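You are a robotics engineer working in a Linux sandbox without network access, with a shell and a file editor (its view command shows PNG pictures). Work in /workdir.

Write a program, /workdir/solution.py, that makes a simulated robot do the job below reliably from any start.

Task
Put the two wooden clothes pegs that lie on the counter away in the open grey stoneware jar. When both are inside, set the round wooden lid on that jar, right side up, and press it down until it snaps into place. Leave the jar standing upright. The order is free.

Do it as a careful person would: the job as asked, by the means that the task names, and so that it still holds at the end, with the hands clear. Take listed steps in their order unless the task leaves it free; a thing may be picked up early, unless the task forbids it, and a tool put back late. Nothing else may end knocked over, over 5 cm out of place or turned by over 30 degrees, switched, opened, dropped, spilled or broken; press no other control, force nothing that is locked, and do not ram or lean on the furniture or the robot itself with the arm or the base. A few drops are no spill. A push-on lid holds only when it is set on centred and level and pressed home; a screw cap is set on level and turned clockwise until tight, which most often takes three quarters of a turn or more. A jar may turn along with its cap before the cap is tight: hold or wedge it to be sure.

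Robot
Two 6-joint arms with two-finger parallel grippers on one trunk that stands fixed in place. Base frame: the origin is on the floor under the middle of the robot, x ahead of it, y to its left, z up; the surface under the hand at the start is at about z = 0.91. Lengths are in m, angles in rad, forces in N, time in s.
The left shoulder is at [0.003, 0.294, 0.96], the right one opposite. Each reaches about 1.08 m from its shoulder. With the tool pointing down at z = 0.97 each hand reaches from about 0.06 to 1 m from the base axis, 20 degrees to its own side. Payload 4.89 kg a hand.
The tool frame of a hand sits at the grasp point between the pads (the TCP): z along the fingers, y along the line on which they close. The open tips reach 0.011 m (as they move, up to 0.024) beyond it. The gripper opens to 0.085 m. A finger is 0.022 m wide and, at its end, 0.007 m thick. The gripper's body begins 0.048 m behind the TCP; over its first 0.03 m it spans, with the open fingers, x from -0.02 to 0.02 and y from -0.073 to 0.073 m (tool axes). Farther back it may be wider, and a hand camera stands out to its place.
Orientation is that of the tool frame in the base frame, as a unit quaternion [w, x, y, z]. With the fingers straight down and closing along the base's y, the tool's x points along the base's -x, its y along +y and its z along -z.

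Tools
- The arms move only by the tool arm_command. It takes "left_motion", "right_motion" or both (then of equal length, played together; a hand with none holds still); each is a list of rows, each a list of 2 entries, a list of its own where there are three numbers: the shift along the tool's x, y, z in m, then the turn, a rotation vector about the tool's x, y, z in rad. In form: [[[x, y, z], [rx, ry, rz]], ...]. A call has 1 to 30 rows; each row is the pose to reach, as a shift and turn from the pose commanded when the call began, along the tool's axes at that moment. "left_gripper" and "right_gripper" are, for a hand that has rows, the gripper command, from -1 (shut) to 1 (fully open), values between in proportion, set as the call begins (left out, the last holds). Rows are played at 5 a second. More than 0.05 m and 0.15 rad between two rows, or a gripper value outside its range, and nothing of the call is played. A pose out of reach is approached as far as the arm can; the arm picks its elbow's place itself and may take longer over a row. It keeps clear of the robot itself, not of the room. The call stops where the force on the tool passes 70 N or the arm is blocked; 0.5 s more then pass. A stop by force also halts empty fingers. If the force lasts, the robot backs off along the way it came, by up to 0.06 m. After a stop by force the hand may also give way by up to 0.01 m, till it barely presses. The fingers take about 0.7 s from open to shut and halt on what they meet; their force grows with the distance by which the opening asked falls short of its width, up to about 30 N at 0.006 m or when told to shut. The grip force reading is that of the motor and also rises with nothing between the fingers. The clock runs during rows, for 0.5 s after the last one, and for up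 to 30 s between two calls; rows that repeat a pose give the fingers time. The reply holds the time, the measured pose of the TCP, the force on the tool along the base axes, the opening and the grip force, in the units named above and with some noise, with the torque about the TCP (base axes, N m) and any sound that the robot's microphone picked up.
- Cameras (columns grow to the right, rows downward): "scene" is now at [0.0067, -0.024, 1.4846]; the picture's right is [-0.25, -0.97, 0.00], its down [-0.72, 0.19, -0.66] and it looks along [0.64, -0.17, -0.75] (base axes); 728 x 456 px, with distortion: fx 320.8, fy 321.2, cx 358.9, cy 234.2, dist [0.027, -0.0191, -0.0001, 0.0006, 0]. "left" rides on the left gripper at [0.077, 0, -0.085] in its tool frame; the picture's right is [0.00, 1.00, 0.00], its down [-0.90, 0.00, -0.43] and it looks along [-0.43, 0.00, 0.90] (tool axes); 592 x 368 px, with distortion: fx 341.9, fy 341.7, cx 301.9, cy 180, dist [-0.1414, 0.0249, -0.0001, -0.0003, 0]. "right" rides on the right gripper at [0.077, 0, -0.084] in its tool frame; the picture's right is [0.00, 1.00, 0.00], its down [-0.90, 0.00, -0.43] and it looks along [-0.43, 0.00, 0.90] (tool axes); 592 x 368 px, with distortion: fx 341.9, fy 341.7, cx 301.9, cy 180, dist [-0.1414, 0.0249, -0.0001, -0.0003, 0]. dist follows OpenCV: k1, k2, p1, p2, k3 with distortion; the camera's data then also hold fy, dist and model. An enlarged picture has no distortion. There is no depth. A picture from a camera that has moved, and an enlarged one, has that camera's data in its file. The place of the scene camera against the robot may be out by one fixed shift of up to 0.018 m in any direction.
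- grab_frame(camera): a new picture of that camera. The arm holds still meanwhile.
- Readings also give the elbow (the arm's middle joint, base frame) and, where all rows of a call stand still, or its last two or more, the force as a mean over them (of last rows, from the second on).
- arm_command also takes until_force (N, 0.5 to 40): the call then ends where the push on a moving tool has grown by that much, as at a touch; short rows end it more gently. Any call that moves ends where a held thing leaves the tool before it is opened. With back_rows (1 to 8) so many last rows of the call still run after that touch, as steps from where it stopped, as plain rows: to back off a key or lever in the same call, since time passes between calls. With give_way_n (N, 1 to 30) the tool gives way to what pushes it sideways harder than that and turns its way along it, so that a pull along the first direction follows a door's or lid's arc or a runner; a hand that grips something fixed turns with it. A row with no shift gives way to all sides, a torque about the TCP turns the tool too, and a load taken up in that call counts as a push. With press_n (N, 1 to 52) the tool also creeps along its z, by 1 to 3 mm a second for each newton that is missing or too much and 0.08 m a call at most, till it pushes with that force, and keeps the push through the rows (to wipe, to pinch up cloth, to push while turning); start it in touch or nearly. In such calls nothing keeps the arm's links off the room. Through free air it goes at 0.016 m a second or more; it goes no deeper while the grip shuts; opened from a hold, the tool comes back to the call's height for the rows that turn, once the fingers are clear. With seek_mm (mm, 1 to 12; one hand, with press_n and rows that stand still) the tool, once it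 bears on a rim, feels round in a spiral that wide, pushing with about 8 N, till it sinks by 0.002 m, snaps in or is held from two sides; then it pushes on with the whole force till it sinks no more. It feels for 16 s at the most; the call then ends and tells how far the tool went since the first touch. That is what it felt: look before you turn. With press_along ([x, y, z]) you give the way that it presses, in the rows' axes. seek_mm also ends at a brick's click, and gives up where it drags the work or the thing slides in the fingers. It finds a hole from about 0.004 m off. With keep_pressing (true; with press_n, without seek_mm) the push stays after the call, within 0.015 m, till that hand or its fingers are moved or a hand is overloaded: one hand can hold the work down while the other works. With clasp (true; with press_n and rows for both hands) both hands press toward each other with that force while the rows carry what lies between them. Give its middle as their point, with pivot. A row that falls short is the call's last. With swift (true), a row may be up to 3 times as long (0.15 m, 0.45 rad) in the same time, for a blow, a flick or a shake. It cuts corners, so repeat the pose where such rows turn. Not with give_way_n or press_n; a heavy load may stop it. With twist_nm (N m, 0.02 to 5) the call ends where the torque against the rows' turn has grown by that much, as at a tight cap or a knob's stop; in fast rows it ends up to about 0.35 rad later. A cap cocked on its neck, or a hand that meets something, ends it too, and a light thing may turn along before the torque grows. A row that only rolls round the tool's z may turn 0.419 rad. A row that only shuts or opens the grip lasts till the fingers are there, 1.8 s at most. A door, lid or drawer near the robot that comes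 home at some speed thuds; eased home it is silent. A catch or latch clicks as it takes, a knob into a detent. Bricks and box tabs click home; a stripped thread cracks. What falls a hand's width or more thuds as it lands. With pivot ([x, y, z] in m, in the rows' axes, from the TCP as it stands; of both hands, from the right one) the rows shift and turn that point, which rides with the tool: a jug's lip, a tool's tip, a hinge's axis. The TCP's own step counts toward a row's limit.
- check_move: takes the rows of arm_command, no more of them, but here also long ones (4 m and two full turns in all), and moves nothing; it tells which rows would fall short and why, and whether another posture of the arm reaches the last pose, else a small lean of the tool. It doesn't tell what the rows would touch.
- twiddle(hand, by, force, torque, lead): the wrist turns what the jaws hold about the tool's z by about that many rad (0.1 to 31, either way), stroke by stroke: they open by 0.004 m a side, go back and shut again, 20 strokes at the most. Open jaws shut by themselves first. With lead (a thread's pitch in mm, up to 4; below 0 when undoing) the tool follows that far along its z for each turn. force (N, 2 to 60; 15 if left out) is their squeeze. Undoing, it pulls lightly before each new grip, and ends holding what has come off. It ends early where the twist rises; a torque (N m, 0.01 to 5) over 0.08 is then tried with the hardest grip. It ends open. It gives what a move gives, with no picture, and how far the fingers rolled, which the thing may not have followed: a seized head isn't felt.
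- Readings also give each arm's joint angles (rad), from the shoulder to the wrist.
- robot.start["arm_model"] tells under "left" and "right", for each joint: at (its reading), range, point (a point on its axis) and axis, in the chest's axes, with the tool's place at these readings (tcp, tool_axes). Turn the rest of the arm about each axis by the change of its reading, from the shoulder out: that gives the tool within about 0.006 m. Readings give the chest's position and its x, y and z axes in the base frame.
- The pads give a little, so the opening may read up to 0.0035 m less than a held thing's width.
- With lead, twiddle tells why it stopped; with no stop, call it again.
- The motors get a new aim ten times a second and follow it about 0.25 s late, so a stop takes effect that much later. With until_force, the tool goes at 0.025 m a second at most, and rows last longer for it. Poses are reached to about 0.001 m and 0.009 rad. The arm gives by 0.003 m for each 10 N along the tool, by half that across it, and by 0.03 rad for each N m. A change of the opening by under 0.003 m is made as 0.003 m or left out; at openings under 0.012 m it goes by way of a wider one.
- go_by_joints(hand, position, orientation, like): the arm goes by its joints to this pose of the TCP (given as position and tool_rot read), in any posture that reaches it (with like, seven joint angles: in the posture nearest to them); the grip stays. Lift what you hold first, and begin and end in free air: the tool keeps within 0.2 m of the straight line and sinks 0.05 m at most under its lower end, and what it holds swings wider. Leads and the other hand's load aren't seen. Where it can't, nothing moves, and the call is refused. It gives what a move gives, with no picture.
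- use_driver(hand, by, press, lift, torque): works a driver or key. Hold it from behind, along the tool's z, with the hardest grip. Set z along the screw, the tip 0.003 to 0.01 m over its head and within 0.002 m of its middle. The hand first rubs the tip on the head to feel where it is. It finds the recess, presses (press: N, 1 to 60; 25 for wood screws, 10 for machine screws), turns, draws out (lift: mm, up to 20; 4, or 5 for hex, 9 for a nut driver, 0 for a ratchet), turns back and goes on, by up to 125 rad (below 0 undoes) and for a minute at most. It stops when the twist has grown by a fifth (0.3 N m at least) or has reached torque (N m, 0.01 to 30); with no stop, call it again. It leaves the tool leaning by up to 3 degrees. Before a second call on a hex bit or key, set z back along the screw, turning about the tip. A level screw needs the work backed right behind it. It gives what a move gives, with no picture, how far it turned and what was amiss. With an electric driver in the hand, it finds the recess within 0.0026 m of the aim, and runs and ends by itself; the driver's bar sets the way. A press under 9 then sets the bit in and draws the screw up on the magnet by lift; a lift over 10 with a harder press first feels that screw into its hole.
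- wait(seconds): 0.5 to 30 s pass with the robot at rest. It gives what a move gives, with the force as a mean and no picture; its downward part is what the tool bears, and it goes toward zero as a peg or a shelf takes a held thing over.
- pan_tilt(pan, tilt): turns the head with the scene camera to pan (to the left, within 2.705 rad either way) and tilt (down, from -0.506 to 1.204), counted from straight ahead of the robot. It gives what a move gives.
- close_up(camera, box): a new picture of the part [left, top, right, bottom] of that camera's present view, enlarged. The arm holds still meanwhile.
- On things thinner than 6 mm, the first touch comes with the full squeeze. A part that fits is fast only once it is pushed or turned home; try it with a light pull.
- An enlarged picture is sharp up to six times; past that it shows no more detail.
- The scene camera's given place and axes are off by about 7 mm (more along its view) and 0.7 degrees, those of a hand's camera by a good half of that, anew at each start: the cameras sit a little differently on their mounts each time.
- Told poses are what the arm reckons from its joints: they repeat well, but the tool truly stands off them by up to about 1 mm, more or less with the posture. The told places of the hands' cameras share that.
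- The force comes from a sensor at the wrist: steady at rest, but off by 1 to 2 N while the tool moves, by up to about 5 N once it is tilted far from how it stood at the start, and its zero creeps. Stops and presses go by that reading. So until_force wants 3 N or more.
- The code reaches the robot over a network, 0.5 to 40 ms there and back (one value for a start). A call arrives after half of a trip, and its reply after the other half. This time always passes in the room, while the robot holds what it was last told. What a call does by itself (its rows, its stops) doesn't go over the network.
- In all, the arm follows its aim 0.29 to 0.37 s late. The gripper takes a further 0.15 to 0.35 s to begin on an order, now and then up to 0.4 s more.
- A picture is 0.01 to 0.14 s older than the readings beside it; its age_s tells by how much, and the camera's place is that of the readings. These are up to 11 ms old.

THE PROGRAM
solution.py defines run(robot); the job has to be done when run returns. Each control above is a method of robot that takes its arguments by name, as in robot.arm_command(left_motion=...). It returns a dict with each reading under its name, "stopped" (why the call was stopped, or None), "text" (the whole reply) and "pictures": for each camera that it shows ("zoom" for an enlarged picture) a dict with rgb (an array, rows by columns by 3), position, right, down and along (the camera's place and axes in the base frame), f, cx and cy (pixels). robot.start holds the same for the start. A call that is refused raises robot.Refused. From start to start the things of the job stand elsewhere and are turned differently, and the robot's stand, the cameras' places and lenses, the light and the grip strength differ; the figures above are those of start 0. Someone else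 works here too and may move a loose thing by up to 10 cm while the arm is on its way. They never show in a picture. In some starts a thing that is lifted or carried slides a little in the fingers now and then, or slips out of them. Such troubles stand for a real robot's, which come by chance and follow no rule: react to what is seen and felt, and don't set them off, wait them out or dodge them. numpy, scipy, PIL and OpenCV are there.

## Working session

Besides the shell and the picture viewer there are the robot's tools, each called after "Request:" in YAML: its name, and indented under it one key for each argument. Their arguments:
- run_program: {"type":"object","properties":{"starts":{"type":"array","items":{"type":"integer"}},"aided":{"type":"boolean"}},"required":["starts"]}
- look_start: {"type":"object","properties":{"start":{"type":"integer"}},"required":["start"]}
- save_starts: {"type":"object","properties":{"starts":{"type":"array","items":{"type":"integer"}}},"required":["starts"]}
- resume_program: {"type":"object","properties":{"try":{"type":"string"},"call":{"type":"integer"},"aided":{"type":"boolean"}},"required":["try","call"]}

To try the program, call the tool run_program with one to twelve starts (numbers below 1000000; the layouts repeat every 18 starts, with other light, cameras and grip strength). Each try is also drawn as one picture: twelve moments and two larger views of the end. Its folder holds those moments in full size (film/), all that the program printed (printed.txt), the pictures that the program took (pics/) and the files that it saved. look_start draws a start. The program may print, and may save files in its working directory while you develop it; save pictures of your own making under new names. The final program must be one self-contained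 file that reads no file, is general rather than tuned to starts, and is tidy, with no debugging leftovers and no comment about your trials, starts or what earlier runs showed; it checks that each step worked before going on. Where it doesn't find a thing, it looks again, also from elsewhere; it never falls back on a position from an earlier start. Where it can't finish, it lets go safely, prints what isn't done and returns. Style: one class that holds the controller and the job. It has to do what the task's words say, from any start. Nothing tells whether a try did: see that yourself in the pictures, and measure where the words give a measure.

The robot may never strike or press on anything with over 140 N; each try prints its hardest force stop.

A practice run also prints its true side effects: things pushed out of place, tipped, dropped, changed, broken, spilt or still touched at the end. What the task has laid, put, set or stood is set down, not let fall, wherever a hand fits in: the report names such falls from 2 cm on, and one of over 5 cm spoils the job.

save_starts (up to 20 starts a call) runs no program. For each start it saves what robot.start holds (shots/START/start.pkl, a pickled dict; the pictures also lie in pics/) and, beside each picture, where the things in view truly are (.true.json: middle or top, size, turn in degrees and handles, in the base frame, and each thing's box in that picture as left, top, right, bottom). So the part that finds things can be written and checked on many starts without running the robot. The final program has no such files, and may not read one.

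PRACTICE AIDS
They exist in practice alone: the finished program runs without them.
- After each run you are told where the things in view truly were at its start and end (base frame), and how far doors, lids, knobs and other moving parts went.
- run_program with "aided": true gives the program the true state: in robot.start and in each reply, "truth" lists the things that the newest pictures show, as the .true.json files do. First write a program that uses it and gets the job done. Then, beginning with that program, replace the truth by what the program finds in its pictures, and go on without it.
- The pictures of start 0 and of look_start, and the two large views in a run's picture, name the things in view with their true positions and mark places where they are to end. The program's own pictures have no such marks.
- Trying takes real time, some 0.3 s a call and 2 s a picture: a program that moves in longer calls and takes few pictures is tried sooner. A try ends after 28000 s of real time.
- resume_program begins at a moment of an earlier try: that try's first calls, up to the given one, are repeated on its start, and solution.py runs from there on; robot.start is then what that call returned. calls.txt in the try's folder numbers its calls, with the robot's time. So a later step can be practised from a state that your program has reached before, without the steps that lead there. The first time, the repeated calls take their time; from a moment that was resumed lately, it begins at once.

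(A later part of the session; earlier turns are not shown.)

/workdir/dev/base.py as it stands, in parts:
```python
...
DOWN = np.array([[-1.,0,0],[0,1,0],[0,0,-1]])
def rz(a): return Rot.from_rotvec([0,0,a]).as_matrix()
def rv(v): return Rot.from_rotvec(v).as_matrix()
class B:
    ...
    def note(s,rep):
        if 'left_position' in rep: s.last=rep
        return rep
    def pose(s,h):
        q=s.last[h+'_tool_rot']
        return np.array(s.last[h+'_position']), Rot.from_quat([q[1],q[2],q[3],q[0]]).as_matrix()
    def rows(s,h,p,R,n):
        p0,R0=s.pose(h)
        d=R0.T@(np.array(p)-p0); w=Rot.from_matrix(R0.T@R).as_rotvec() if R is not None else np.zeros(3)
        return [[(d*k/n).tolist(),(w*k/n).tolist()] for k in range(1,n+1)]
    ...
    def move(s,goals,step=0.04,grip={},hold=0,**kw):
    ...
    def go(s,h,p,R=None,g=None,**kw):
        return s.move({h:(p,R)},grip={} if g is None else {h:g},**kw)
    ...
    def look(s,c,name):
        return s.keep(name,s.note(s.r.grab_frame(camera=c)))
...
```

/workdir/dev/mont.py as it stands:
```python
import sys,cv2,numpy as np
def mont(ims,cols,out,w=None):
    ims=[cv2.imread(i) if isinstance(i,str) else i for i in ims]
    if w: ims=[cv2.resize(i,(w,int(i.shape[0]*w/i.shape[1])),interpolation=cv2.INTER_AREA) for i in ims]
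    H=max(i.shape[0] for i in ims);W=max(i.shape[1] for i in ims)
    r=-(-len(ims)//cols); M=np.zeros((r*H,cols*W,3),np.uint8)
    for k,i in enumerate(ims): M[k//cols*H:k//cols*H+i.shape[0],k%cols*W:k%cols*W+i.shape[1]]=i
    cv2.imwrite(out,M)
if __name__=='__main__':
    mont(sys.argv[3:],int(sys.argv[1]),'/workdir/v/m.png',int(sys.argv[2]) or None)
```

```bash
cd /workdir; grep -v stoneware runs/005_start0/printed.txt | head -8 | cut -c1-260; python3 dev/mont.py 3 500 $(ls runs/005_start0/pics/*.png | head -3)
```

```text
sq 55.8 [([0.5101, 0.2705, 0.9408], [2.3, 13.7, 0.3]), ([0.5097, 0.1289, 0.9402], [-1.8, -10.5, 1.4])] None {}
up 56.8 [([0.5107, 0.2712, 0.9432], [0.5, 5.5, 0.3]), ([0.5103, 0.1284, 0.9412], [0.1, -3.4, -1.0])] stopped in row 3 (left hand): the held thing left the tool; the commanded pose is now the measured one {}
up 58.7 [([0.5103, 0.2573, 1.0631], [1.0, 1.4, 0.0]), ([0.51, 0.1418, 1.0625], [0.7, 1.6, -0.9])] None {}
over 61.8 [([0.6222, 0.051, 1.0636], [0.4, 1.8, 0.5]), ([0.6211, -0.0685, 1.0616], [0.1, 1.4, -1.3])] None {}
down 63.9 [([0.6222, 0.0438, 1.0536], [0.4, 5.0, 5.8]), ([0.6216, -0.0626, 1.0539], [0.1, -4.4, 7.9])] None {}
step 66.1 [([0.6219, 0.0439, 1.0535], [0.7, 4.3, 8.9]), ([0.6216, -0.0625, 1.053], [0.0, -6.2, 9.5])] None {}
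rel 68.2 [([0.6223, 0.0569, 1.0488], [0.7, 1.0, 0.9]), ([0.6208, -0.0749, 1.0476], [0.3, 1.2, -1.0])] None {}
touch 76.7 [([0.6213, 0.1512, 0.9799], [1.4, 3.2, 1.4]), ([0.621, -0.0088, 1.0599], [0.7, 0.3, 0.5])] None {}
```

View /workdir/v/m.png

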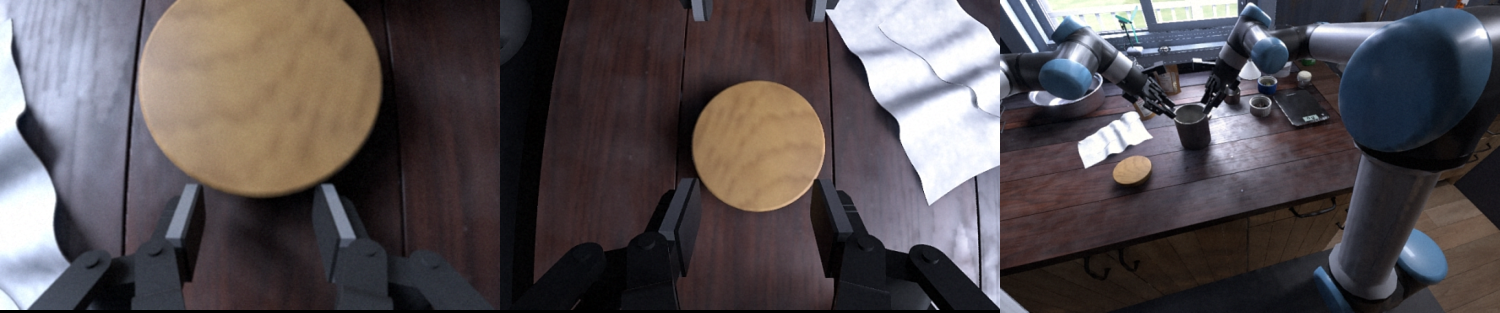

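```bash
cd /workdir; cat > dev/e5.py <<'EOF'
def tool(az,tilt):
    return rz(az)@rv([0,-tilt,0])@rz(np.pi)@DOWN
def run(robot):
    b=B(robot)
    def tr(rep): print('   ',[(t.get('centre'),t.get('yaw'),t.get('tilt'),t.get('foot_top_z')) for t in rep['truth'] if t['name'] in('lid',) and 'centre' in t])
    def sh(t):
        l=b.last; print(t,l['clock'],[(l[h+'_position'],l[h+'_wrist_force'],l[h+'_grip_width']) for h in('left','right')],(l['stopped'] or '')[:60]); tr(l)
    def carry(d,step=0.02,hold=0,sq=0,**kw):
        d=np.array(d,float);n=max(1,int(np.ceil(np.linalg.norm(d)/step)));a={}
        for h,s in(('left',-1),('right',1)):
            R=b.pose(h)[1]; a[h+'_motion']=[[(R.T@(d+[0,s*sq,0])*min(k,n)/n).tolist(),[0,0,0]] for k in range(1,n+1+hold)]
        return b.note(robot.arm_command(**a,**kw))
    b.look('left','a')
    carry([0,0,0],hold=3);sh('hold')
    carry([0,0,0],hold=3,sq=0.001);sh('sq')
    for i in range(4):
        carry([0,0,0.003],0.001);sh('up')
    carry([0,0,0.02],0.004);sh('up')
    tr(b.look('left','a'))
    carry([0,0,0],hold=10);sh('hold')
    carry([0,0,-0.03],0.004);sh('down')
    tr(b.look('left','a'))
EOF
cat dev/base.py dev/e5.py > solution.py
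```

```text
(no output)
```

Request:
resume_program:
  try: "004_start0"
  call: 41
  aided: true

```text
start 0: the program ran to its end; ended at 71 s after 12 calls; force stops 0; side effects: stoneware jar/cap is still touched; picture: runs/006_start0/film.png
truly, at the start (base frame, m): clothes peg middle [0.465, 0.02, 0.915], turned -70.0 degrees; clothes peg middle [0.424, -0.381, 0.915], turned 47.0 degrees; stoneware jar middle [0.618, -0.01, 0.971], turned 55.0 degrees; lid middle [0.51, 0.2, 0.924], turned -90.0 degrees; clothes peg leg middle [0.473, 0.018, 0.915], turned to -0.0 degrees (shut 0.0, open 16.0)
truly, at the end (base frame, m): stoneware jar middle [0.621, -0.009, 0.971], turned 57.0 degrees; lid middle [0.51, 0.2, 0.925], turned -92.0 degrees; rag middle [0.718, 0.282, 0.915], its own corners [[0.575, 0.359, 0.911], [0.674, 0.145, 0.911], [0.825, 0.189, 0.924], [0.636, 0.331, 0.914]], 61% lying open; radish seed pouch middle [0.82, 0.164, 0.973]; teaspoon middle [0.82, 0.05, 0.917], turned 38.0 degrees; mason jar middle [0.95, 0.194, 0.996], turned -88.0 degrees
truly, parts that move: clothes peg leg turns from 0 (shut) to 16 (open) degrees: -0 at the start, -0 to -0 on the way, -0 at the end
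hold 55.3 [([0.5098, 0.2702, 0.9406], [1.8, 9.0, 0.6], 0.0511), ([0.5099, 0.1287, 0.9401], [-0.2, -6.0, -1.1], 0.0508)] 
    [([0.51, 0.2, 0.924], -91.0, 0, [0.91, 0.938])]
sq 57.4 [([0.5101, 0.2697, 0.9407], [1.3, 11.3, 0.5], 0.0533), ([0.5103, 0.1295, 0.9398], [-0.1, -8.3, 0.0], 0.0511)] 
    [([0.51, 0.2, 0.924], -91.0, 0, [0.91, 0.938])]
up 59.4 [([0.5102, 0.2698, 0.9445], [1.5, 10.5, 0.0], 0.0533), ([0.5104, 0.1295, 0.9431], [-0.3, -7.7, -2.1], 0.0511)] 
    [([0.51, 0.2, 0.927], -90.0, 0, [0.913, 0.941])]
up 61.2 [([0.5103, 0.2703, 0.9472], [2.5, 11.2, 0.6], 0.0508), ([0.5103, 0.1291, 0.9454], [-0.8, -8.6, -1.3], 0.0511)] 
    [([0.51, 0.2, 0.929], -92.0, 0, [0.915, 0.943])]
up 62.5 [([0.5101, 0.2705, 0.9498], [2.3, 10.9, 0.5], 0.0511), ([0.5101, 0.1294, 0.9479], [0.0, -8.3, -1.8], 0.0511)] 
    [([0.51, 0.2, 0.932], -92.0, 0, [0.917, 0.946])]
up 63.7 [([0.5103, 0.2705, 0.9527], [1.7, 10.9, 0.8], 0.0511), ([0.5098, 0.1296, 0.9509], [-0.8, -8.4, -2.0], 0.0511)] 
    [([0.51, 0.2, 0.934], -92.0, 0, [0.92, 0.948])]
up 65.4 [([0.5103, 0.2705, 0.9733], [2.2, 11.3, 0.0], 0.0511), ([0.5102, 0.1294, 0.9712], [-1.3, -8.2, -1.8], 0.0511)] 
    [([0.51, 0.2, 0.955], -92.0, 0, [0.941, 0.969])]
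    [([0.51, 0.2, 0.955], -92.0, 0, [0.941, 0.969])]
hold 68.3 [([0.5103, 0.2705, 0.9732], [2.5, 11.1, 0.0], 0.0511), ([0.5102, 0.1294, 0.9711], [-1.4, -8.0, -1.9], 0.0511)] 
    [([0.51, 0.2, 0.955], -92.0, 0, [0.941, 0.969])]
down 70.5 [([0.5101, 0.2704, 0.9427], [1.8, 11.3, 0.7], 0.0511), ([0.51, 0.1294, 0.9422], [-0.8, -9.0, -1.1], 0.0511)] 
    [([0.51, 0.2, 0.925], -92.0, 0, [0.911, 0.939])]
    [([0.51, 0.2, 0.925], -92.0, 0, [0.911, 0.939])]
```

```bash
cd /workdir; cat > dev/e4.py <<'EOF'
def tool(az,tilt):
    return rz(az)@rv([0,-tilt,0])@rz(np.pi)@DOWN
def run(robot):
    b=B(robot)
    def tr(rep): print('   ',[(t.get('centre'),t.get('yaw'),t.get('tilt'),t.get('foot_top_z')) for t in rep['truth'] if t['name'] in('lid','stoneware jar') and 'centre' in t])
    keys=set(robot.start)
    def sh(t):
        l=b.last; print(t,l['clock'],[(l[h+'_position'],l[h+'_wrist_force']) for h in('left','right')],(l['stopped'] or '')[:60],{k:l[k] for k in l if k not in keys and 'mean' not in k}); tr(l)
    def carry(d,step=0.02,hold=0,sq=0,**kw):
        d=np.array(d,float);n=max(1,int(np.ceil(np.linalg.norm(d)/step)));a={}
        for h,s in(('left',-1),('right',1)):
            R=b.pose(h)[1]; a[h+'_motion']=[[(R.T@(d+[0,s*sq,0])*min(k,n)/n).tolist(),[0,0,0]] for k in range(1,n+1+hold)]
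        return b.note(robot.arm_command(**a,**kw))
    jar=np.array([0.621,-0.009]);lid=np.array([0.51,0.2])
    b.look('left','a')
    carry([0,0,0],hold=3,sq=0.001);sh('sq')
    carry([0,0,0.02],0.005);sh('up')
    carry([0,0,0.12]);sh('up')
    carry([*(jar-lid),0]);sh('over');b.look('left','c2')
    carry([0,0,-0.012],0.005);sh('down')
    for i in range(8):
        carry([0,0,-0.002],hold=2);sh('step')
        if b.last['left_wrist_force'][2]+b.last['right_wrist_force'][2]>6: break
    carry([0,0,0],hold=3,sq=-0.015);sh('rel')
    b.look('left','f')
    b.move({'left':(b.pose('left')[0]+[0,0.1,0.0],None),'right':(b.pose('right')[0]+[0,-0.03,0.08],None)},grip={'right':-0.5})
    b.go('left',[jar[0],jar[1]+0.12,0.99],tool(-np.pi/2,1.5),g=1)
    b.look('left','g')
    b.go('right',[*jar,1.10],tool(np.pi/2,0))
    b.go('right',[*jar,1.06],until_force=5,step=0.003);sh('touch');b.look('left','h')
    for f in (15,25,35,45,52):
        rep=b.note(robot.arm_command(right_motion=[[[0,0,0],[0,0,0]]]*6,press_n=f));sh('press')
    b.look('left','i')
    b.go('right',[*jar,1.1]);b.go('right',[*jar,1.06],until_force=5,step=0.003);sh('touch')
    b.go('right',[*jar,1.2])
EOF
cat dev/base.py dev/e4.py > solution.py
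```

```text
(no output)
```

Request:
resume_program:
  try: "004_start0"
  call: 41
  aided: true

```text
start 0: the program ran to its end; ended at 100 s after 32 calls; force stops 0; side effects: none; picture: runs/007_start0/film.png
truly, at the start (base frame, m): clothes peg middle [0.465, 0.02, 0.915], turned -70.0 degrees; clothes peg middle [0.424, -0.381, 0.915], turned 47.0 degrees; stoneware jar middle [0.618, -0.01, 0.971], turned 55.0 degrees; lid middle [0.51, 0.2, 0.924], turned -90.0 degrees; clothes peg leg middle [0.473, 0.018, 0.915], turned to -0.0 degrees (shut 0.0, open 16.0)
truly, at the end (base frame, m): stoneware jar middle [0.621, -0.009, 0.971], turned 57.0 degrees; lid middle [0.621, -0.009, 1.036], turned -99.0 degrees; radish seed pouch middle [0.82, 0.164, 0.973]; rag middle [0.718, 0.282, 0.915], its own corners [[0.575, 0.359, 0.911], [0.674, 0.145, 0.911], [0.825, 0.189, 0.924], [0.636, 0.331, 0.914]], 61% lying open; mesh lid middle [0.75, -0.05, 0.919], turned -90.0 degrees; teaspoon middle [0.82, 0.05, 0.917], turned 38.0 degrees; mason jar middle [0.95, 0.194, 0.996], turned -88.0 degrees; pea seed pouch middle [0.97, 0.066, 0.973]; measuring cup middle [0.88, -0.185, 0.936], turned 10.0 degrees; radish seed dish middle [0.73, -0.29, 0.933], turned -90.0 degrees
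truly, parts that move: clothes peg leg turns from 0 (shut) to 16 (open) degrees: -0 at the start, -0 to -0 on the way, -0 at the end; seed cupboard drawer slides from 0 (shut) to 475 (open) mm: 0 at the start, 0 to 0 on the way, 0 at the end
0.62, -0.009, 0.971], 57.0, 0, [0.91, 1.032]), ([0.62, -0.009, 1.037], -99.0, 0, [1.024, 1.051])]
STOP stopped in row 11 (right hand): the force on the tool changed by as much as was asked; the commanded pose now lies on the row's line, as far along as the tool got
touch 85.8 [([0.6206, 0.1109, 0.9909], [1.9, 3.2, 1.0]), ([0.6209, -0.0094, 1.0753], [0.8, 0.0, 1.3])] stopped in row 11 (right hand): the force on the tool change {'stopped in row 11 (right hand)': "the force on the tool changed by as much as was asked; the commanded pose now lies on the row's line, as far along as the tool got"}
    [([0.62, -0.009, 0.971], 57.0, 0, [0.91, 1.032]), ([0.62, -0.009, 1.037], -99.0, 0, [1.024, 1.051])]
press 87.7 [([0.6204, 0.111, 0.991], [1.6, 3.0, 0.9]), ([0.6213, -0.0092, 1.0738], [0.9, 0.3, 14.0])]  {'heard': 'snap'}
    [([0.62, -0.009, 0.971], 57.0, 0, [0.91, 1.032]), ([0.62, -0.009, 1.036], -99.0, 0, [1.022, 1.05])]
press 89.5 [([0.6202, 0.111, 0.9912], [2.0, 3.3, 1.3]), ([0.6212, -0.0092, 1.0737], [-0.4, -0.6, 24.0])]  {}
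    [([0.62, -0.009, 0.971], 57.0, 0, [0.91, 1.032]), ([0.62, -0.009, 1.036], -99.0, 0, [1.022, 1.05])]
press 92.3 [([0.62, 0.1111, 0.9915], [1.8, 3.4, 1.2]), ([0.6205, -0.0092, 1.0738], [-2.8, -0.5, 33.7])]  {}
    [([0.621, -0.009, 0.971], 57.0, 0, [0.91, 1.032]), ([0.621, -0.009, 1.036], -99.0, 0, [1.022, 1.05])]
press 94.2 [([0.6198, 0.1111, 0.9916], [1.9, 3.3, 1.5]), ([0.6202, -0.0092, 1.0738], [-2.2, -1.4, 45.1])]  {}
    [([0.621, -0.009, 0.971], 57.0, 0, [0.91, 1.032]), ([0.621, -0.009, 1.036], -99.0, 0, [1.022, 1.05])]
press 96.0 [([0.6197, 0.1111, 0.9917], [1.6, 3.3, 1.1]), ([0.6207, -0.0092, 1.0737], [-3.3, -0.7, 51.3])]  {}
    [([0.621, -0.009, 0.971], 57.0, 0, [0.91, 1.032]), ([0.621, -0.009, 1.036], -99.0, 0, [1.022, 1.05])]
STOP stopped in row 1 (right hand): the held thing left the tool; the commanded pose is now the measured one
STOP stopped in row 3 (right hand): the force on the tool changed by as much as was asked; the commanded pose now lies on the row's line, as far along as the tool got
touch 98.2 [([0.6207, 0.111, 0.991], [1.6, 3.0, 1.0]), ([0.6212, -0.0091, 1.0741], [0.9, 0.7, 1.8])] stopped in row 3 (right hand): the force on the tool changed {'stopped in row 3 (right hand)': "the force on the tool changed by as much as was asked; the commanded pose now lies on the row's line, as far along as the tool got"}
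    [([0.621, -0.009, 0.971], 57.0, 0, [0.91, 1.032]), ([0.621, -0.009, 1.036], -99.0, 0, [1.022, 1.05])]
```

```bash
cd /workdir; head -28 runs/007_start0/printed.txt | cut -c1-170; python3 dev/mont.py 3 500 $(ls runs/007_start0/pics/*.png | tail -6)
```

```text
sq 55.9 [([0.5098, 0.2693, 0.9408], [0.6, 10.8, 0.7]), ([0.5101, 0.1295, 0.9401], [0.3, -8.2, -0.2])]  {}
    [([0.621, -0.009, 0.971], 57.0, 0, [0.91, 1.032]), ([0.51, 0.2, 0.924], -91.0, 0, [0.91, 0.938])]
up 58.3 [([0.5101, 0.2703, 0.9612], [2.0, 9.3, 0.1]), ([0.5103, 0.1292, 0.9599], [-0.7, -5.9, -0.4])]  {}
    [([0.621, -0.009, 0.971], 57.0, 0, [0.91, 1.032]), ([0.51, 0.2, 0.943], -92.0, 1, [0.928, 0.958])]
up 60.8 [([0.5099, 0.2707, 1.0807], [3.7, 11.4, 0.2]), ([0.5104, 0.1285, 1.0799], [-2.1, -8.9, -1.4])]  {}
    [([0.621, -0.009, 0.971], 57.0, 0, [0.91, 1.032]), ([0.51, 0.199, 1.062], -92.0, 1, [1.047, 1.077])]
over 63.8 [([0.6204, 0.0611, 1.0811], [0.8, 9.9, 0.6]), ([0.6193, -0.0815, 1.0776], [0.7, -5.9, -2.0])]  {}
    [([0.621, -0.009, 0.971], 57.0, 0, [0.91, 1.032]), ([0.62, -0.011, 1.061], -92.0, 0, [1.046, 1.075])]
down 65.1 [([0.6202, 0.0609, 1.0695], [1.9, 9.5, 0.4]), ([0.6197, -0.0816, 1.0655], [0.2, -6.4, -1.0])]  {}
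    [([0.621, -0.009, 0.971], 57.0, 0, [0.91, 1.032]), ([0.62, -0.011, 1.049], -92.0, 0, [1.035, 1.063])]
step 66.3 [([0.6203, 0.0611, 1.0676], [1.0, 10.4, 0.6]), ([0.6198, -0.0817, 1.0638], [-0.2, -7.6, -1.3])]  {}
    [([0.621, -0.009, 0.971], 57.0, 0, [0.91, 1.032]), ([0.62, -0.011, 1.047], -92.0, 0, [1.033, 1.061])]
step 67.6 [([0.6201, 0.0612, 1.0661], [1.5, 10.4, 1.6]), ([0.6197, -0.0814, 1.0625], [-0.2, -7.4, -0.2])]  {}
    [([0.621, -0.009, 0.971], 57.0, 0, [0.91, 1.032]), ([0.62, -0.011, 1.046], -92.0, 0, [1.032, 1.06])]
step 70.0 [([0.6201, 0.0613, 1.0642], [0.9, 1.0, 0.3]), ([0.6196, -0.0812, 1.0603], [0.3, 0.6, -1.0])] stopped in row 3 (left hand): the held thing left the tool;  {'stop
    [([0.62, -0.009, 0.971], 57.0, 0, [0.91, 1.032]), ([0.62, -0.009, 1.037], -99.0, 0, [1.024, 1.051])]
step 71.3 [([0.6204, 0.061, 1.0618], [0.9, 2.0, 0.9]), ([0.6196, -0.0812, 1.0582], [0.9, 0.8, -0.2])]  {}
    [([0.62, -0.009, 0.971], 57.0, 0, [0.91, 1.032]), ([0.62, -0.009, 1.037], -99.0, 0, [1.024, 1.051])]
step 72.5 [([0.6202, 0.0615, 1.0606], [1.2, 1.9, 2.5]), ([0.6195, -0.0812, 1.0563], [1.2, 1.5, -1.1])]  {}
    [([0.62, -0.009, 0.971], 57.0, 0, [0.91, 1.032]), ([0.62, -0.009, 1.039], -98.0, 3, [1.021, 1.056])]
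step 73.8 [([0.6205, 0.0619, 1.0578], [0.3, 1.2, 1.0]), ([0.6197, -0.081, 1.0543], [0.0, 1.3, -1.4])]  {}
    [([0.62, -0.009, 0.971], 57.0, 0, [0.91, 1.032]), ([0.62, -0.009, 1.037], -99.0, 0, [1.024, 1.051])]
step 75.0 [([0.6205, 0.0618, 1.056], [0.5, 1.2, 0.9]), ([0.6194, -0.0822, 1.052], [0.9, 1.6, -1.5])]  {}
    [([0.62, -0.009, 0.971], 57.0, 0, [0.91, 1.032]), ([0.62, -0.009, 1.037], -99.0, 0, [1.024, 1.051])]
step 76.3 [([0.6203, 0.0619, 1.0539], [1.0, 1.3, 1.2]), ([0.6194, -0.0822, 1.0502], [0.6, 1.5, -0.7])]  {}
    [([0.62, -0.009, 0.971], 57.0, 0, [0.91, 1.032]), ([0.62, -0.009, 1.037], -99.0, 0, [1.024, 1.051])]
rel 77.7 [([0.62, 0.0762, 1.054], [0.8, 0.9, -0.1]), ([0.6195, -0.0966, 1.0498], [0.4, 2.0, -0.7])]  {}
    [([0.62, -0.009, 0.971], 57.0, 0, [0.91, 1.032]), ([0.62, -0.009, 1.037], -99.0, 0, [1.024, 1.051])]
```

View /workdir/v/m.png

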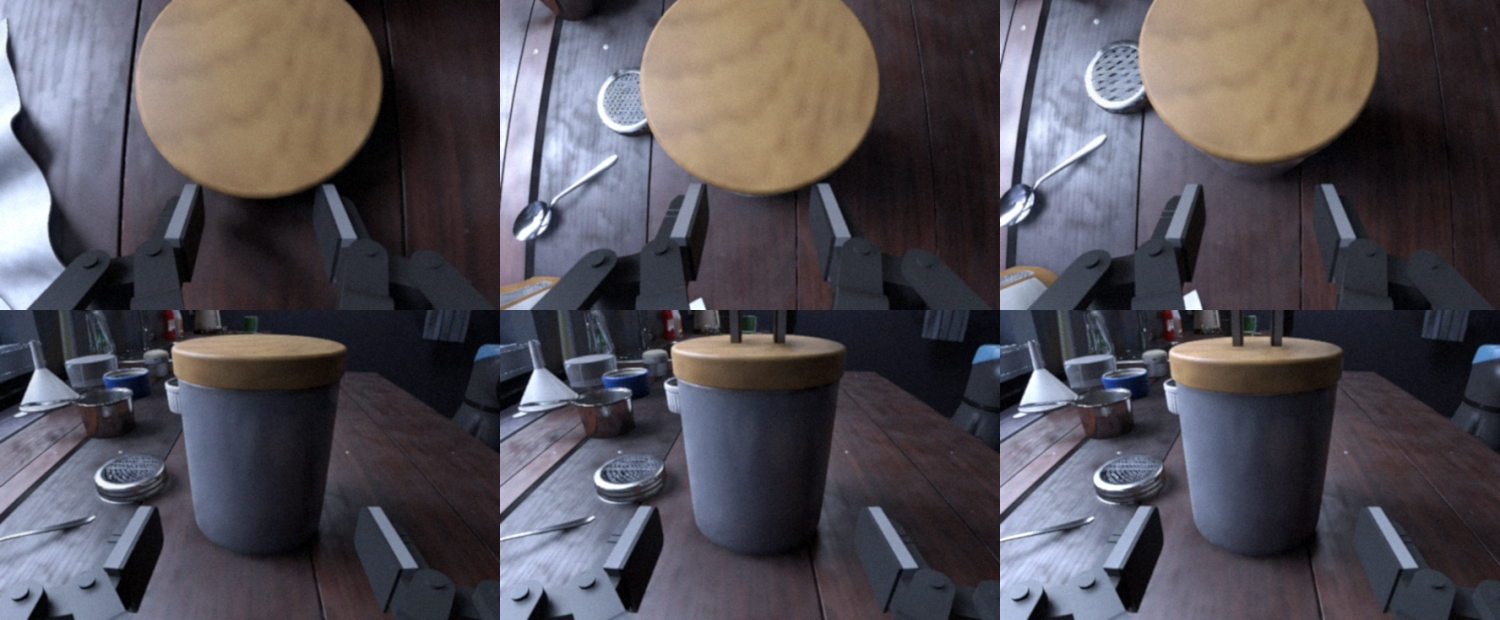

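```bash
cd /workdir; cat > dev/e6.py <<'EOF'
def tool(az,tilt):
    return rz(az)@rv([0,-tilt,0])@rz(np.pi)@DOWN
def run(robot):
    b=B(robot)
    def L(): return [t for t in b.last['truth'] if t['name']=='lid'][0]
    def sh(t):
        l=b.last;d=L(); print(' ',t,'gap %.4f'%np.linalg.norm(b.pose('left')[0]-b.pose('right')[0]),[(l[h+'_wrist_force'],l[h+'_grip_width']) for h in('left','right')],d['centre'],d['yaw'],d['tilt'],(l['stopped'] or '')[:50])
    def carry(d,step=0.02,hold=0,sq=0,**kw):
        d=np.array(d,float);n=max(1,int(np.ceil(np.linalg.norm(d)/step)));a={}
        for h,s in(('left',-1),('right',1)):
            R=b.pose(h)[1]; a[h+'_motion']=[[(R.T@(d+ax*s*sq)*min(k,n)/n).tolist(),[0,0,0]] for k in range(1,n+1+hold)]
        return b.note(robot.arm_command(**a,**kw))
    def hands(c,gap,z):
        out={}
        for h,az in(('left',-np.pi/2+rot),('right',np.pi/2+rot)):
            R=tool(az,tilt);u=np.array([np.cos(az),np.sin(az),0])
            corner=np.array([c[0],c[1],z])-u*(np.sqrt(0.0575**2-(w/2)**2)+gap)
            out[h]=(corner-R[:,2]*tip-R[:,0]*0.011,R)
        return out
    first=True
    for w,tip in((0.085,0.011),(0.035,0.023),(0.0,0.024)):
      for rot in np.radians([0,6,12,18]):
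        tilt=np.radians(35); ax=np.array([-np.sin(rot),np.cos(rot),0])
        lid=L()['centre'];g=w/0.085*2-1
        print('w',w,'rot',np.degrees(rot))
        if first: b.move(hands(lid,0.05,1.1),grip={'left':g,'right':g}); first=False
        b.move(hands(lid,0.02,0.95),grip={'left':g,'right':g},hold=4)
        b.move(hands(lid,0.012,0.929))
        b.move(hands(lid,0.001,0.929))
        for i in range(8):
            F=(np.array(b.last['left_wrist_force'])-b.last['right_wrist_force'])@ax/2
            if F>12: break
            carry([0,0,0],sq=min(0.002,(15-F)*0.00018),hold=1)
        sh('sq%d'%i)
        carry([0,0,0.015],0.005);sh('up')
        carry([-0.1,-0.05,0],0.03);carry([0.1,0.05,0],0.03);sh('moved')
        carry([0,0,-0.017],0.005,hold=3);sh('down')
        carry([0,0,0],sq=-0.015,hold=2);sh('rel')
        if b.last['stopped']: carry([0,0,0],sq=-0.015,hold=2)
EOF
cat dev/base.py dev/e6.py > solution.py; echo "
_run=run
def run(robot):
    _run(robot); print(' '*2000)" >> solution.py
```

```text
(no output)
```

Request:
run_program:
  starts: [0]
  aided: true

```text
start 0: the program ran to its end; ended at 198 s after 155 calls; force stops 0; side effects: none; picture: runs/008_start0/film.png
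truly, at the start (base frame, m): clothes peg middle [0.465, 0.02, 0.915], turned -70.0 degrees; clothes peg middle [0.424, -0.381, 0.915], turned 47.0 degrees; stoneware jar middle [0.618, -0.01, 0.971], turned 55.0 degrees; lid middle [0.51, 0.2, 0.924], turned -90.0 degrees; clothes peg leg middle [0.473, 0.018, 0.915], turned to -0.0 degrees (shut 0.0, open 16.0)
truly, at the end (base frame, m): clothes peg middle [0.465, 0.02, 0.915], turned -70.0 degrees; stoneware jar middle [0.652, -0.011, 0.971], turned 46.0 degrees; lid middle [0.52, 0.2, 0.924], turned -85.0 degrees; clothes peg leg middle [0.473, 0.018, 0.915], turned to -0.0 degrees (shut 0.0, open 16.0); rag middle [0.718, 0.282, 0.915], its own corners [[0.575, 0.359, 0.911], [0.674, 0.145, 0.911], [0.825, 0.189, 0.924], [0.636, 0.331, 0.914]], 61% lying open; radish seed pouch middle [0.82, 0.164, 0.973]; teaspoon middle [0.82, 0.05, 0.917], turned 38.0 degrees; mason jar middle [0.95, 0.194, 0.996], turned -88.0 degrees; pea seed pouch middle [0.97, 0.066, 0.973]; measuring cup middle [0.88, -0.185, 0.936], turned 10.0 degrees; radish seed dish middle [0.73, -0.29, 0.933], turned -90.0 degrees
truly, parts that move: clothes peg leg turns from 0 (shut) to 16 (open) degrees: -0 at the start, -0 to -0 on the way, -0 at the end; right crockery cupboard door turns from 0 (shut) to 108 (open) degrees: 0 at the start, 0 to 0 on the way, 0 at the end; clothes peg leg turns from 0 (shut) to 16 (open) degrees: -0 at the start, -0 to -0 on the way, -0 at the end; clothes peg leg turns from 0 (shut) to 16 (open) degrees: -0 at the start, -0 to -0 on the way, -0 at the end
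8.0
  sq4 gap 0.1573 [([-3.2, 12.7, 0.7], 0.0), ([4.4, -10.1, -0.8], 0.0)] [0.521, 0.2, 0.924] -85.0 0 
  up gap 0.1570 [([-3.4, 12.4, 0.3], 0.0), ([4.4, -10.7, -1.4], 0.0)] [0.52, 0.199, 0.939] -85.0 0 
  moved gap 0.1573 [([-2.5, 12.1, 0.9], 0.0), ([3.4, -9.6, -0.4], 0.0)] [0.52, 0.2, 0.938] -85.0 1 
  down gap 0.1573 [([-3.5, 13.7, 2.8], 0.0), ([3.8, -11.3, 4.6], 0.0)] [0.52, 0.2, 0.924] -85.0 0 
  rel gap 0.1789 [([0.8, 1.4, -0.1], 0.0), ([0.4, 1.7, -0.7], 0.0)] [0.52, 0.2, 0.924] -85.0 0
```

```bash
cd /workdir; cut -c1-190 $(ls -d runs/* | tail -1)/printed.txt
```

```text
w 0.085 rot 0.0
  sq5 gap 0.1020 [([0.2, 14.7, 0.3], 0.086), ([1.7, -12.6, -0.3], 0.086)] [0.511, 0.2, 0.924] -89.0 0 
  up gap 0.1017 [([-0.5, 15.0, -0.1], 0.086), ([1.0, -12.2, -1.4], 0.086)] [0.511, 0.2, 0.939] -89.0 0 
  moved gap 0.1014 [([0.3, 13.9, 1.1], 0.0864), ([0.1, -10.8, -1.5], 0.0864)] [0.511, 0.2, 0.939] -89.0 1 
  down gap 0.1018 [([-1.0, 15.2, 5.2], 0.0864), ([1.3, -12.0, 3.7], 0.0864)] [0.511, 0.2, 0.924] -89.0 0 
  rel gap 0.1234 [([0.8, 1.4, 0.4], 0.0853), ([1.0, 1.8, -0.7], 0.0853)] [0.51, 0.2, 0.924] -90.0 0 
w 0.085 rot 6.000000000000001
  sq5 gap 0.1015 [([1.2, 15.8, 0.0], 0.086), ([0.8, -13.6, -1.0], 0.086)] [0.511, 0.2, 0.924] -91.0 0 
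  up gap 0.1018 [([1.7, 13.7, -0.1], 0.086), ([-0.4, -11.0, -1.3], 0.086)] [0.511, 0.2, 0.939] -91.0 0 
  moved gap 0.1016 [([1.6, 14.5, 0.7], 0.086), ([-1.0, -12.8, -1.5], 0.086)] [0.511, 0.2, 0.939] -91.0 1 
  down gap 0.1015 [([1.1, 15.6, 3.5], 0.086), ([0.2, -13.2, 3.6], 0.086)] [0.512, 0.2, 0.924] -91.0 0 
  rel gap 0.1233 [([0.9, 0.9, 0.7], 0.0853), ([1.0, 1.2, -0.8], 0.0853)] [0.511, 0.2, 0.924] -91.0 0 
w 0.085 rot 12.000000000000002
  sq5 gap 0.1014 [([-0.4, 14.1, 0.4], 0.086), ([1.9, -11.0, -0.4], 0.086)] [0.512, 0.2, 0.924] -91.0 1 
  up gap 0.1016 [([-0.2, 13.0, 0.1], 0.086), ([2.1, -10.8, -1.8], 0.086)] [0.512, 0.2, 0.939] -91.0 0 
  moved gap 0.1016 [([-1.4, 13.3, 0.6], 0.086), ([3.2, -11.2, -2.3], 0.086)] [0.512, 0.2, 0.939] -91.0 1 
  down gap 0.1012 [([-2.4, 16.7, 3.1], 0.086), ([1.3, -12.9, 3.0], 0.086)] [0.512, 0.2, 0.924] -91.0 0 
  rel gap 0.1227 [([0.2, 0.8, 0.9], 0.0853), ([0.8, 1.4, -0.9], 0.0853)] [0.512, 0.2, 0.924] -91.0 0 
w 0.085 rot 18.0
  sq4 gap 0.1021 [([-5.4, 12.4, 0.0], 0.086), ([6.4, -9.8, -1.0], 0.086)] [0.513, 0.199, 0.924] -89.0 0 
  up gap 0.1022 [([-3.6, 11.4, 0.2], 0.086), ([5.9, -9.3, -1.3], 0.086)] [0.513, 0.2, 0.939] -89.0 0 
  moved gap 0.1025 [([-4.7, 11.0, 0.5], 0.086), ([5.9, -9.0, -1.7], 0.086)] [0.512, 0.2, 0.939] -89.0 1 
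  down gap 0.1022 [([-5.4, 13.4, 2.9], 0.086), ([6.8, -9.8, 3.1], 0.086)] [0.513, 0.199, 0.924] -89.0 0 
  rel gap 0.1243 [([0.5, 1.2, 0.5], 0.0853), ([0.6, 1.3, -0.8], 0.0853)] [0.512, 0.2, 0.924] -89.0 0 
w 0.035 rot 0.0
  sq4 gap 0.1503 [([1.5, 14.5, 0.7], 0.0356), ([0.0, -12.0, -0.1], 0.0356)] [0.513, 0.2, 0.924] -90.0 0 
  up gap 0.1503 [([1.7, 14.0, 0.1], 0.036), ([-0.1, -11.4, -2.0], 0.0356)] [0.513, 0.201, 0.939] -90.0 0 
  moved gap 0.1504 [([0.7, 11.6, 0.6], 0.0371), ([0.3, -9.3, -1.5], 0.0356)] [0.513, 0.201, 0.938] -90.0 1 
  down gap 0.1509 [([0.6, 14.3, 5.4], 0.0324), ([-0.5, -11.8, 2.9], 0.0356)] [0.513, 0.201, 0.924] -90.0 0 
  rel gap 0.1732 [([0.7, 1.5, 0.2], 0.032), ([0.8, 1.6, -0.8], 0.0353)] [0.513, 0.2, 0.924] -90.0 0 stopped in row 3 (left hand): the held thing left 
w 0.035 rot 6.000000000000001
  sq5 gap 0.1500 [([-2.3, 15.0, 0.9], 0.036), ([4.0, -12.4, -1.7], 0.0356)] [0.514, 0.2, 0.924] -89.0 0 
  up gap 0.1496 [([-1.8, 14.5, 0.1], 0.036), ([3.2, -11.6, -1.5], 0.0356)] [0.513, 0.2, 0.939] -89.0 0 
  moved gap 0.1501 [([-2.7, 15.1, 0.6], 0.036), ([3.4, -12.5, -1.1], 0.036)] [0.513, 0.2, 0.939] -89.0 0 
  down gap 0.1506 [([-2.8, 16.5, 2.4], 0.0335), ([3.7, -12.9, -0.4], 0.0335)] [0.515, 0.2, 0.924] -91.0 0 
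  rel gap 0.1709 [([0.5, 1.3, 0.8], 0.0356), ([0.5, 2.0, -1.3], 0.0349)] [0.515, 0.199, 0.924] -93.0 0 stopped in row 3 (right hand): the held thing left
w 0.035 rot 12.000000000000002
  sq5 gap 0.1496 [([-1.1, 15.2, -0.1], 0.036), ([2.8, -12.4, -0.2], 0.0353)] [0.515, 0.199, 0.924] -92.0 0 
  up gap 0.1492 [([-1.4, 14.3, 0.0], 0.036), ([2.8, -11.4, -1.2], 0.0353)] [0.515, 0.199, 0.939] -92.0 0 
  moved gap 0.1503 [([-2.6, 13.9, 0.2], 0.0328), ([4.1, -10.5, -1.1], 0.0353)] [0.516, 0.199, 0.937] -87.0 4 
  down gap 0.1502 [([-5.1, 15.4, 6.5], 0.0324), ([3.5, -11.7, 4.0], 0.036)] [0.516, 0.199, 0.924] -88.0 0 
  rel gap 0.1719 [([0.6, 1.6, 0.2], 0.0317), ([1.5, 1.5, -0.2], 0.0349)] [0.516, 0.199, 0.924] -88.0 0 stopped in row 3 (left hand): the held thing left 
w 0.035 rot 18.0
  sq5 gap 0.1497 [([-3.7, 13.2, 0.0], 0.0356), ([5.1, -11.2, -0.8], 0.0353)] [0.516, 0.199, 0.924] -87.0 0 
  up gap 0.1498 [([-2.6, 13.6, -1.0], 0.0356), ([4.4, -10.5, -1.0], 0.0353)] [0.516, 0.199, 0.939] -87.0 0 
  moved gap 0.1493 [([-2.8, 13.1, 0.1], 0.036), ([3.6, -11.3, -0.8], 0.0356)] [0.516, 0.199, 0.939] -87.0 0 
  down gap 0.1495 [([-2.3, 15.0, 1.9], 0.036), ([3.9, -12.4, 2.6], 0.0356)] [0.516, 0.199, 0.924] -87.0 0 
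  rel gap 0.1705 [([0.8, 1.3, 0.3], 0.0353), ([0.7, 1.3, -0.1], 0.0349)] [0.516, 0.199, 0.924] -87.0 0 
w 0.0 rot 0.0
  sq4 gap 0.1583 [([0.1, 15.5, 0.3], 0.0), ([1.2, -11.9, -0.6], 0.0)] [0.516, 0.199, 0.924] -87.0 0 
  up gap 0.1582 [([0.2, 16.3, -0.2], 0.0), ([1.0, -12.3, -2.0], 0.0)] [0.516, 0.199, 0.939] -87.0 1 
  moved gap 0.1581 [([-0.2, 13.3, 0.2], 0.0), ([0.8, -10.4, -1.3], 0.0)] [0.517, 0.198, 0.939] -85.0 0 
  down gap 0.1581 [([-0.1, 15.3, 2.7], 0.0), ([2.4, -10.6, 2.7], 0.0)] [0.518, 0.199, 0.924] -85.0 0 
  rel gap 0.1803 [([0.7, 1.0, 0.6], 0.0), ([0.8, 1.5, -0.9], 0.0)] [0.517, 0.199, 0.924] -85.0 0 
w 0.0 rot 6.000000000000001
  sq4 gap 0.1590 [([-0.3, 15.1, 1.0], 0.0), ([2.2, -12.2, -1.1], 0.0)] [0.518, 0.2, 0.924] -85.0 0 
  up gap 0.1592 [([-0.8, 14.3, 0.1], 0.0), ([2.3, -11.7, -1.8], 0.0)] [0.518, 0.199, 0.939] -85.0 1 
  moved gap 0.1587 [([-1.2, 12.9, 0.2], 0.0), ([1.8, -10.3, -0.8], 0.0)] [0.519, 0.2, 0.938] -85.0 1 
  down gap 0.1589 [([-2.9, 15.9, 5.5], 0.0), ([1.4, -11.4, 4.5], 0.0)] [0.519, 0.2, 0.924] -85.0 0 
  rel gap 0.1809 [([0.1, 0.7, 0.5], 0.0), ([0.5, 1.8, -0.9], 0.0)] [0.519, 0.2, 0.924] -85.0 0 
w 0.0 rot 12.000000000000002
  sq5 gap 0.1580 [([-1.6, 15.3, 0.6], 0.0), ([3.1, -12.4, -0.3], 0.0)] [0.52, 0.2, 0.924] -85.0 0 
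  up gap 0.1575 [([-1.9, 14.4, -0.7], 0.0), ([3.6, -11.8, -1.6], 0.0)] [0.52, 0.2, 0.939] -85.0 0 
  moved gap 0.1572 [([-2.4, 14.6, 0.1], 0.0), ([3.0, -11.9, -1.1], 0.0)] [0.52, 0.2, 0.939] -85.0 0 
  down gap 0.1578 [([-2.5, 13.0, 5.0], 0.0), ([3.8, -11.1, 2.4], 0.0)] [0.52, 0.2, 0.924] -85.0 0 
  rel gap 0.1794 [([0.8, 1.6, 0.4], 0.0), ([1.4, 1.5, -0.7], 0.0)] [0.52, 0.2, 0.924] -85.0 0 
w 0.0 rot 18.0
  sq4 gap 0.1573 [([-3.2, 12.7, 0.7], 0.0), ([4.4, -10.1, -0.8], 0.0)] [0.521, 0.2, 0.924] -85.0 0 
  up gap 0.1570 [([-3.4, 12.4, 0.3], 0.0), ([4.4, -10.7, -1.4], 0.0)] [0.52, 0.199, 0.939] -85.0 0 
  moved gap 0.1573 [([-2.5, 12.1, 0.9], 0.0), ([3.4, -9.6, -0.4], 0.0)] [0.52, 0.2, 0.938] -85.0 1 
  down gap 0.1573 [([-3.5, 13.7, 2.8], 0.0), ([3.8, -11.3, 4.6], 0.0)] [0.52, 0.2, 0.924] -85.0 0 
  rel gap 0.1789 [([0.8, 1.4, -0.1], 0.0), ([0.4, 1.7, -0.7], 0.0)] [0.52, 0.2, 0.924] -85.0 0 
                                                                                                                                                                                              
```

```bash
cd /workdir
python3 -c "
import pickle,numpy as np
from scipy.spatial.transform import Rotation as R
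for i in range(18):
    d=pickle.load(open(f'shots/{i}/start.pkl','rb'))
    o=[]
    for h in('left','right'):
        p=d['pictures'][h];q=d[h+'_tool_rot'];M=R.from_quat(q[1:]+q[:1]).as_matrix()
        o+=[np.round(M.T@(p['position']-d[h+'_position']),3),np.round(M.T@p['along'],2),p['f']]
    s=d['pictures']['scene']
    print(i,*o,p['dist'][:2],p['model'],s['position'],s['f'],s['dist'][:2])
"
cat > dev/e7.py <<'EOF'
def tool(az,tilt):
    return rz(az)@rv([0,-tilt,0])@rz(np.pi)@DOWN
def run(robot):
    b=B(robot)
    for h,p,R in (('right',[0.45,-0.2,1.0],tool(2.0,0.8)),('right',[0.1,0.0,1.2],DOWN),('right',[0.36,0.13,1.27],DOWN),('right',[0.45,-0.2,1.0],tool(0.3,0.8))):
        t=time.time();rep=robot.check_move(**{h+'_motion':b.rows(h,p,R,6)});print({k:v for k,v in rep.items() if k!='truth'})
    b.move({'left':([0.3,0.6,1.25],DOWN),'right':([0.3,-0.6,1.25],DOWN)})
    b.note(robot.pan_tilt(pan=0,tilt=0.85));print(b.last['left_joint angles'],b.last['right_joint angles'])
    b.look('scene','s')
EOF
cat dev/base.py dev/e7.py > solution.py
```

```text
0 [ 0.076  0.001 -0.085] [-0.43 -0.    0.9 ] 341.9 [ 0.077  0.002 -0.084] [-0.43 -0.    0.9 ] 341.9 [-0.1414  0.0249] radial [ 0.0067 -0.024   1.4846] 320.8 [ 0.027  -0.0191]
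1 [ 0.077  0.001 -0.084] [-0.43 -0.    0.9 ] 341.9 [ 0.078  0.001 -0.085] [-0.43 -0.    0.9 ] 341.9 [-0.1414  0.0249] radial [0.0183 0.0089 1.4988] 373.9 [ 0.027  -0.0191]
2 [ 0.078  0.    -0.084] [-0.43  0.    0.9 ] 341.9 [ 0.078  0.    -0.085] [-0.43  0.    0.9 ] 341.9 [-0.1414  0.0249] radial [ 0.0063 -0.0168  1.4821] 358.9 [ 0.027  -0.0191]
3 [ 0.077  0.001 -0.084] [-0.43 -0.    0.9 ] 341.9 [ 0.077  0.001 -0.085] [-0.43 -0.    0.9 ] 341.9 [-0.1414  0.0249] radial [ 0.0105 -0.0229  1.4896] 350.5 [ 0.027  -0.0191]
4 [ 0.076  0.    -0.085] [-0.43 -0.    0.9 ] 341.9 [ 0.076  0.001 -0.085] [-0.43 -0.    0.9 ] 341.9 [-0.1414  0.0249] radial [-0.003  -0.0344  1.4772] 301.3 [ 0.027  -0.0191]
5 [ 0.077 -0.001 -0.085] [-0.43 -0.    0.9 ] 341.9 [ 0.078 -0.001 -0.085] [-0.43 -0.    0.9 ] 341.9 [-0.1414  0.0249] radial [0.0087 0.0326 1.4912] 361.2 [ 0.027  -0.0191]
6 [ 0.077 -0.    -0.085] [-0.43 -0.    0.9 ] 341.9 [ 0.076 -0.001 -0.085] [-0.43 -0.    0.9 ] 341.9 [-0.1414  0.0249] radial [ 0.0136 -0.0095  1.491 ] 339.8 [ 0.027  -0.0191]
7 [ 0.077 -0.001 -0.085] [-0.43  0.    0.9 ] 341.9 [ 0.076 -0.001 -0.084] [-0.43  0.    0.9 ] 341.9 [-0.1414  0.0249] radial [ 1.2000e-03 -1.8000e-02  1.4762e+00] 296.8 [ 0.027  -0.0191]
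8 [ 0.077  0.001 -0.084] [-0.43  0.    0.9 ] 341.9 [ 0.077  0.001 -0.084] [-0.43  0.    0.9 ] 341.9 [-0.1414  0.0249] radial [ 0.014  -0.0169  1.493 ] 327.4 [ 0.027  -0.0191]
9 [ 0.077  0.001 -0.085] [-0.43  0.    0.9 ] 341.9 [ 0.078  0.001 -0.084] [-0.43  0.    0.9 ] 341.9 [-0.1414  0.0249] radial [ 0.0078 -0.0361  1.4917] 324.3 [ 0.027  -0.0191]
10 [ 0.077  0.001 -0.085] [-0.43  0.    0.9 ] 341.9 [ 0.078  0.    -0.084] [-0.43  0.    0.9 ] 341.9 [-0.1414  0.0249] radial [1.2000e-03 4.1000e-03 1.4743e+00] 304.8 [ 0.027  -0.0191]
11 [ 0.076 -0.    -0.085] [-0.43  0.    0.9 ] 341.9 [ 0.076  0.    -0.085] [-0.43 -0.    0.9 ] 341.9 [-0.1414  0.0249] radial [ 0.0117 -0.0065  1.4878] 331.4 [ 0.027  -0.0191]
12 [ 0.077  0.001 -0.085] [-0.43 -0.    0.9 ] 341.9 [ 0.077  0.001 -0.084] [-0.43 -0.    0.9 ] 341.9 [-0.1414  0.0249] radial [ 0.0145 -0.0361  1.5028] 301.0 [ 0.027  -0.0191]
13 [ 0.077 -0.    -0.085] [-0.43  0.    0.9 ] 341.9 [ 0.076 -0.001 -0.085] [-0.43  0.    0.9 ] 341.9 [-0.1414  0.0249] radial [ 0.0056 -0.0411  1.4915] 356.7 [ 0.027  -0.0191]
14 [ 0.076  0.    -0.085] [-0.43  0.    0.9 ] 341.9 [ 0.076  0.001 -0.084] [-0.43  0.    0.9 ] 341.9 [-0.1414  0.0249] radial [0.0093 0.0076 1.4845] 296.7 [ 0.027  -0.0191]
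15 [ 0.077 -0.001 -0.085] [-0.43  0.    0.9 ] 341.9 [ 0.077 -0.001 -0.084] [-0.43  0.    0.9 ] 341.9 [-0.1414  0.0249] radial [ 9.0000e-04 -3.5000e-03  1.4741e+00] 360.0 [ 0.027  -0.0191]
16 [ 0.077 -0.001 -0.085] [-0.43 -0.    0.9 ] 341.9 [ 0.076 -0.001 -0.084] [-0.43 -0.    0.9 ] 341.9 [-0.1414  0.0249] radial [0.0104 0.0239 1.4897] 301.8 [ 0.027  -0.0191]
17 [ 0.076 -0.001 -0.085] [-0.43  0.    0.9 ] 341.9 [ 0.076  0.    -0.084] [-0.43  0.    0.9 ] 341.9 [-0.1414  0.0249] radial [0.0021 0.0175 1.4772] 358.1 [ 0.027  -0.0191]
```

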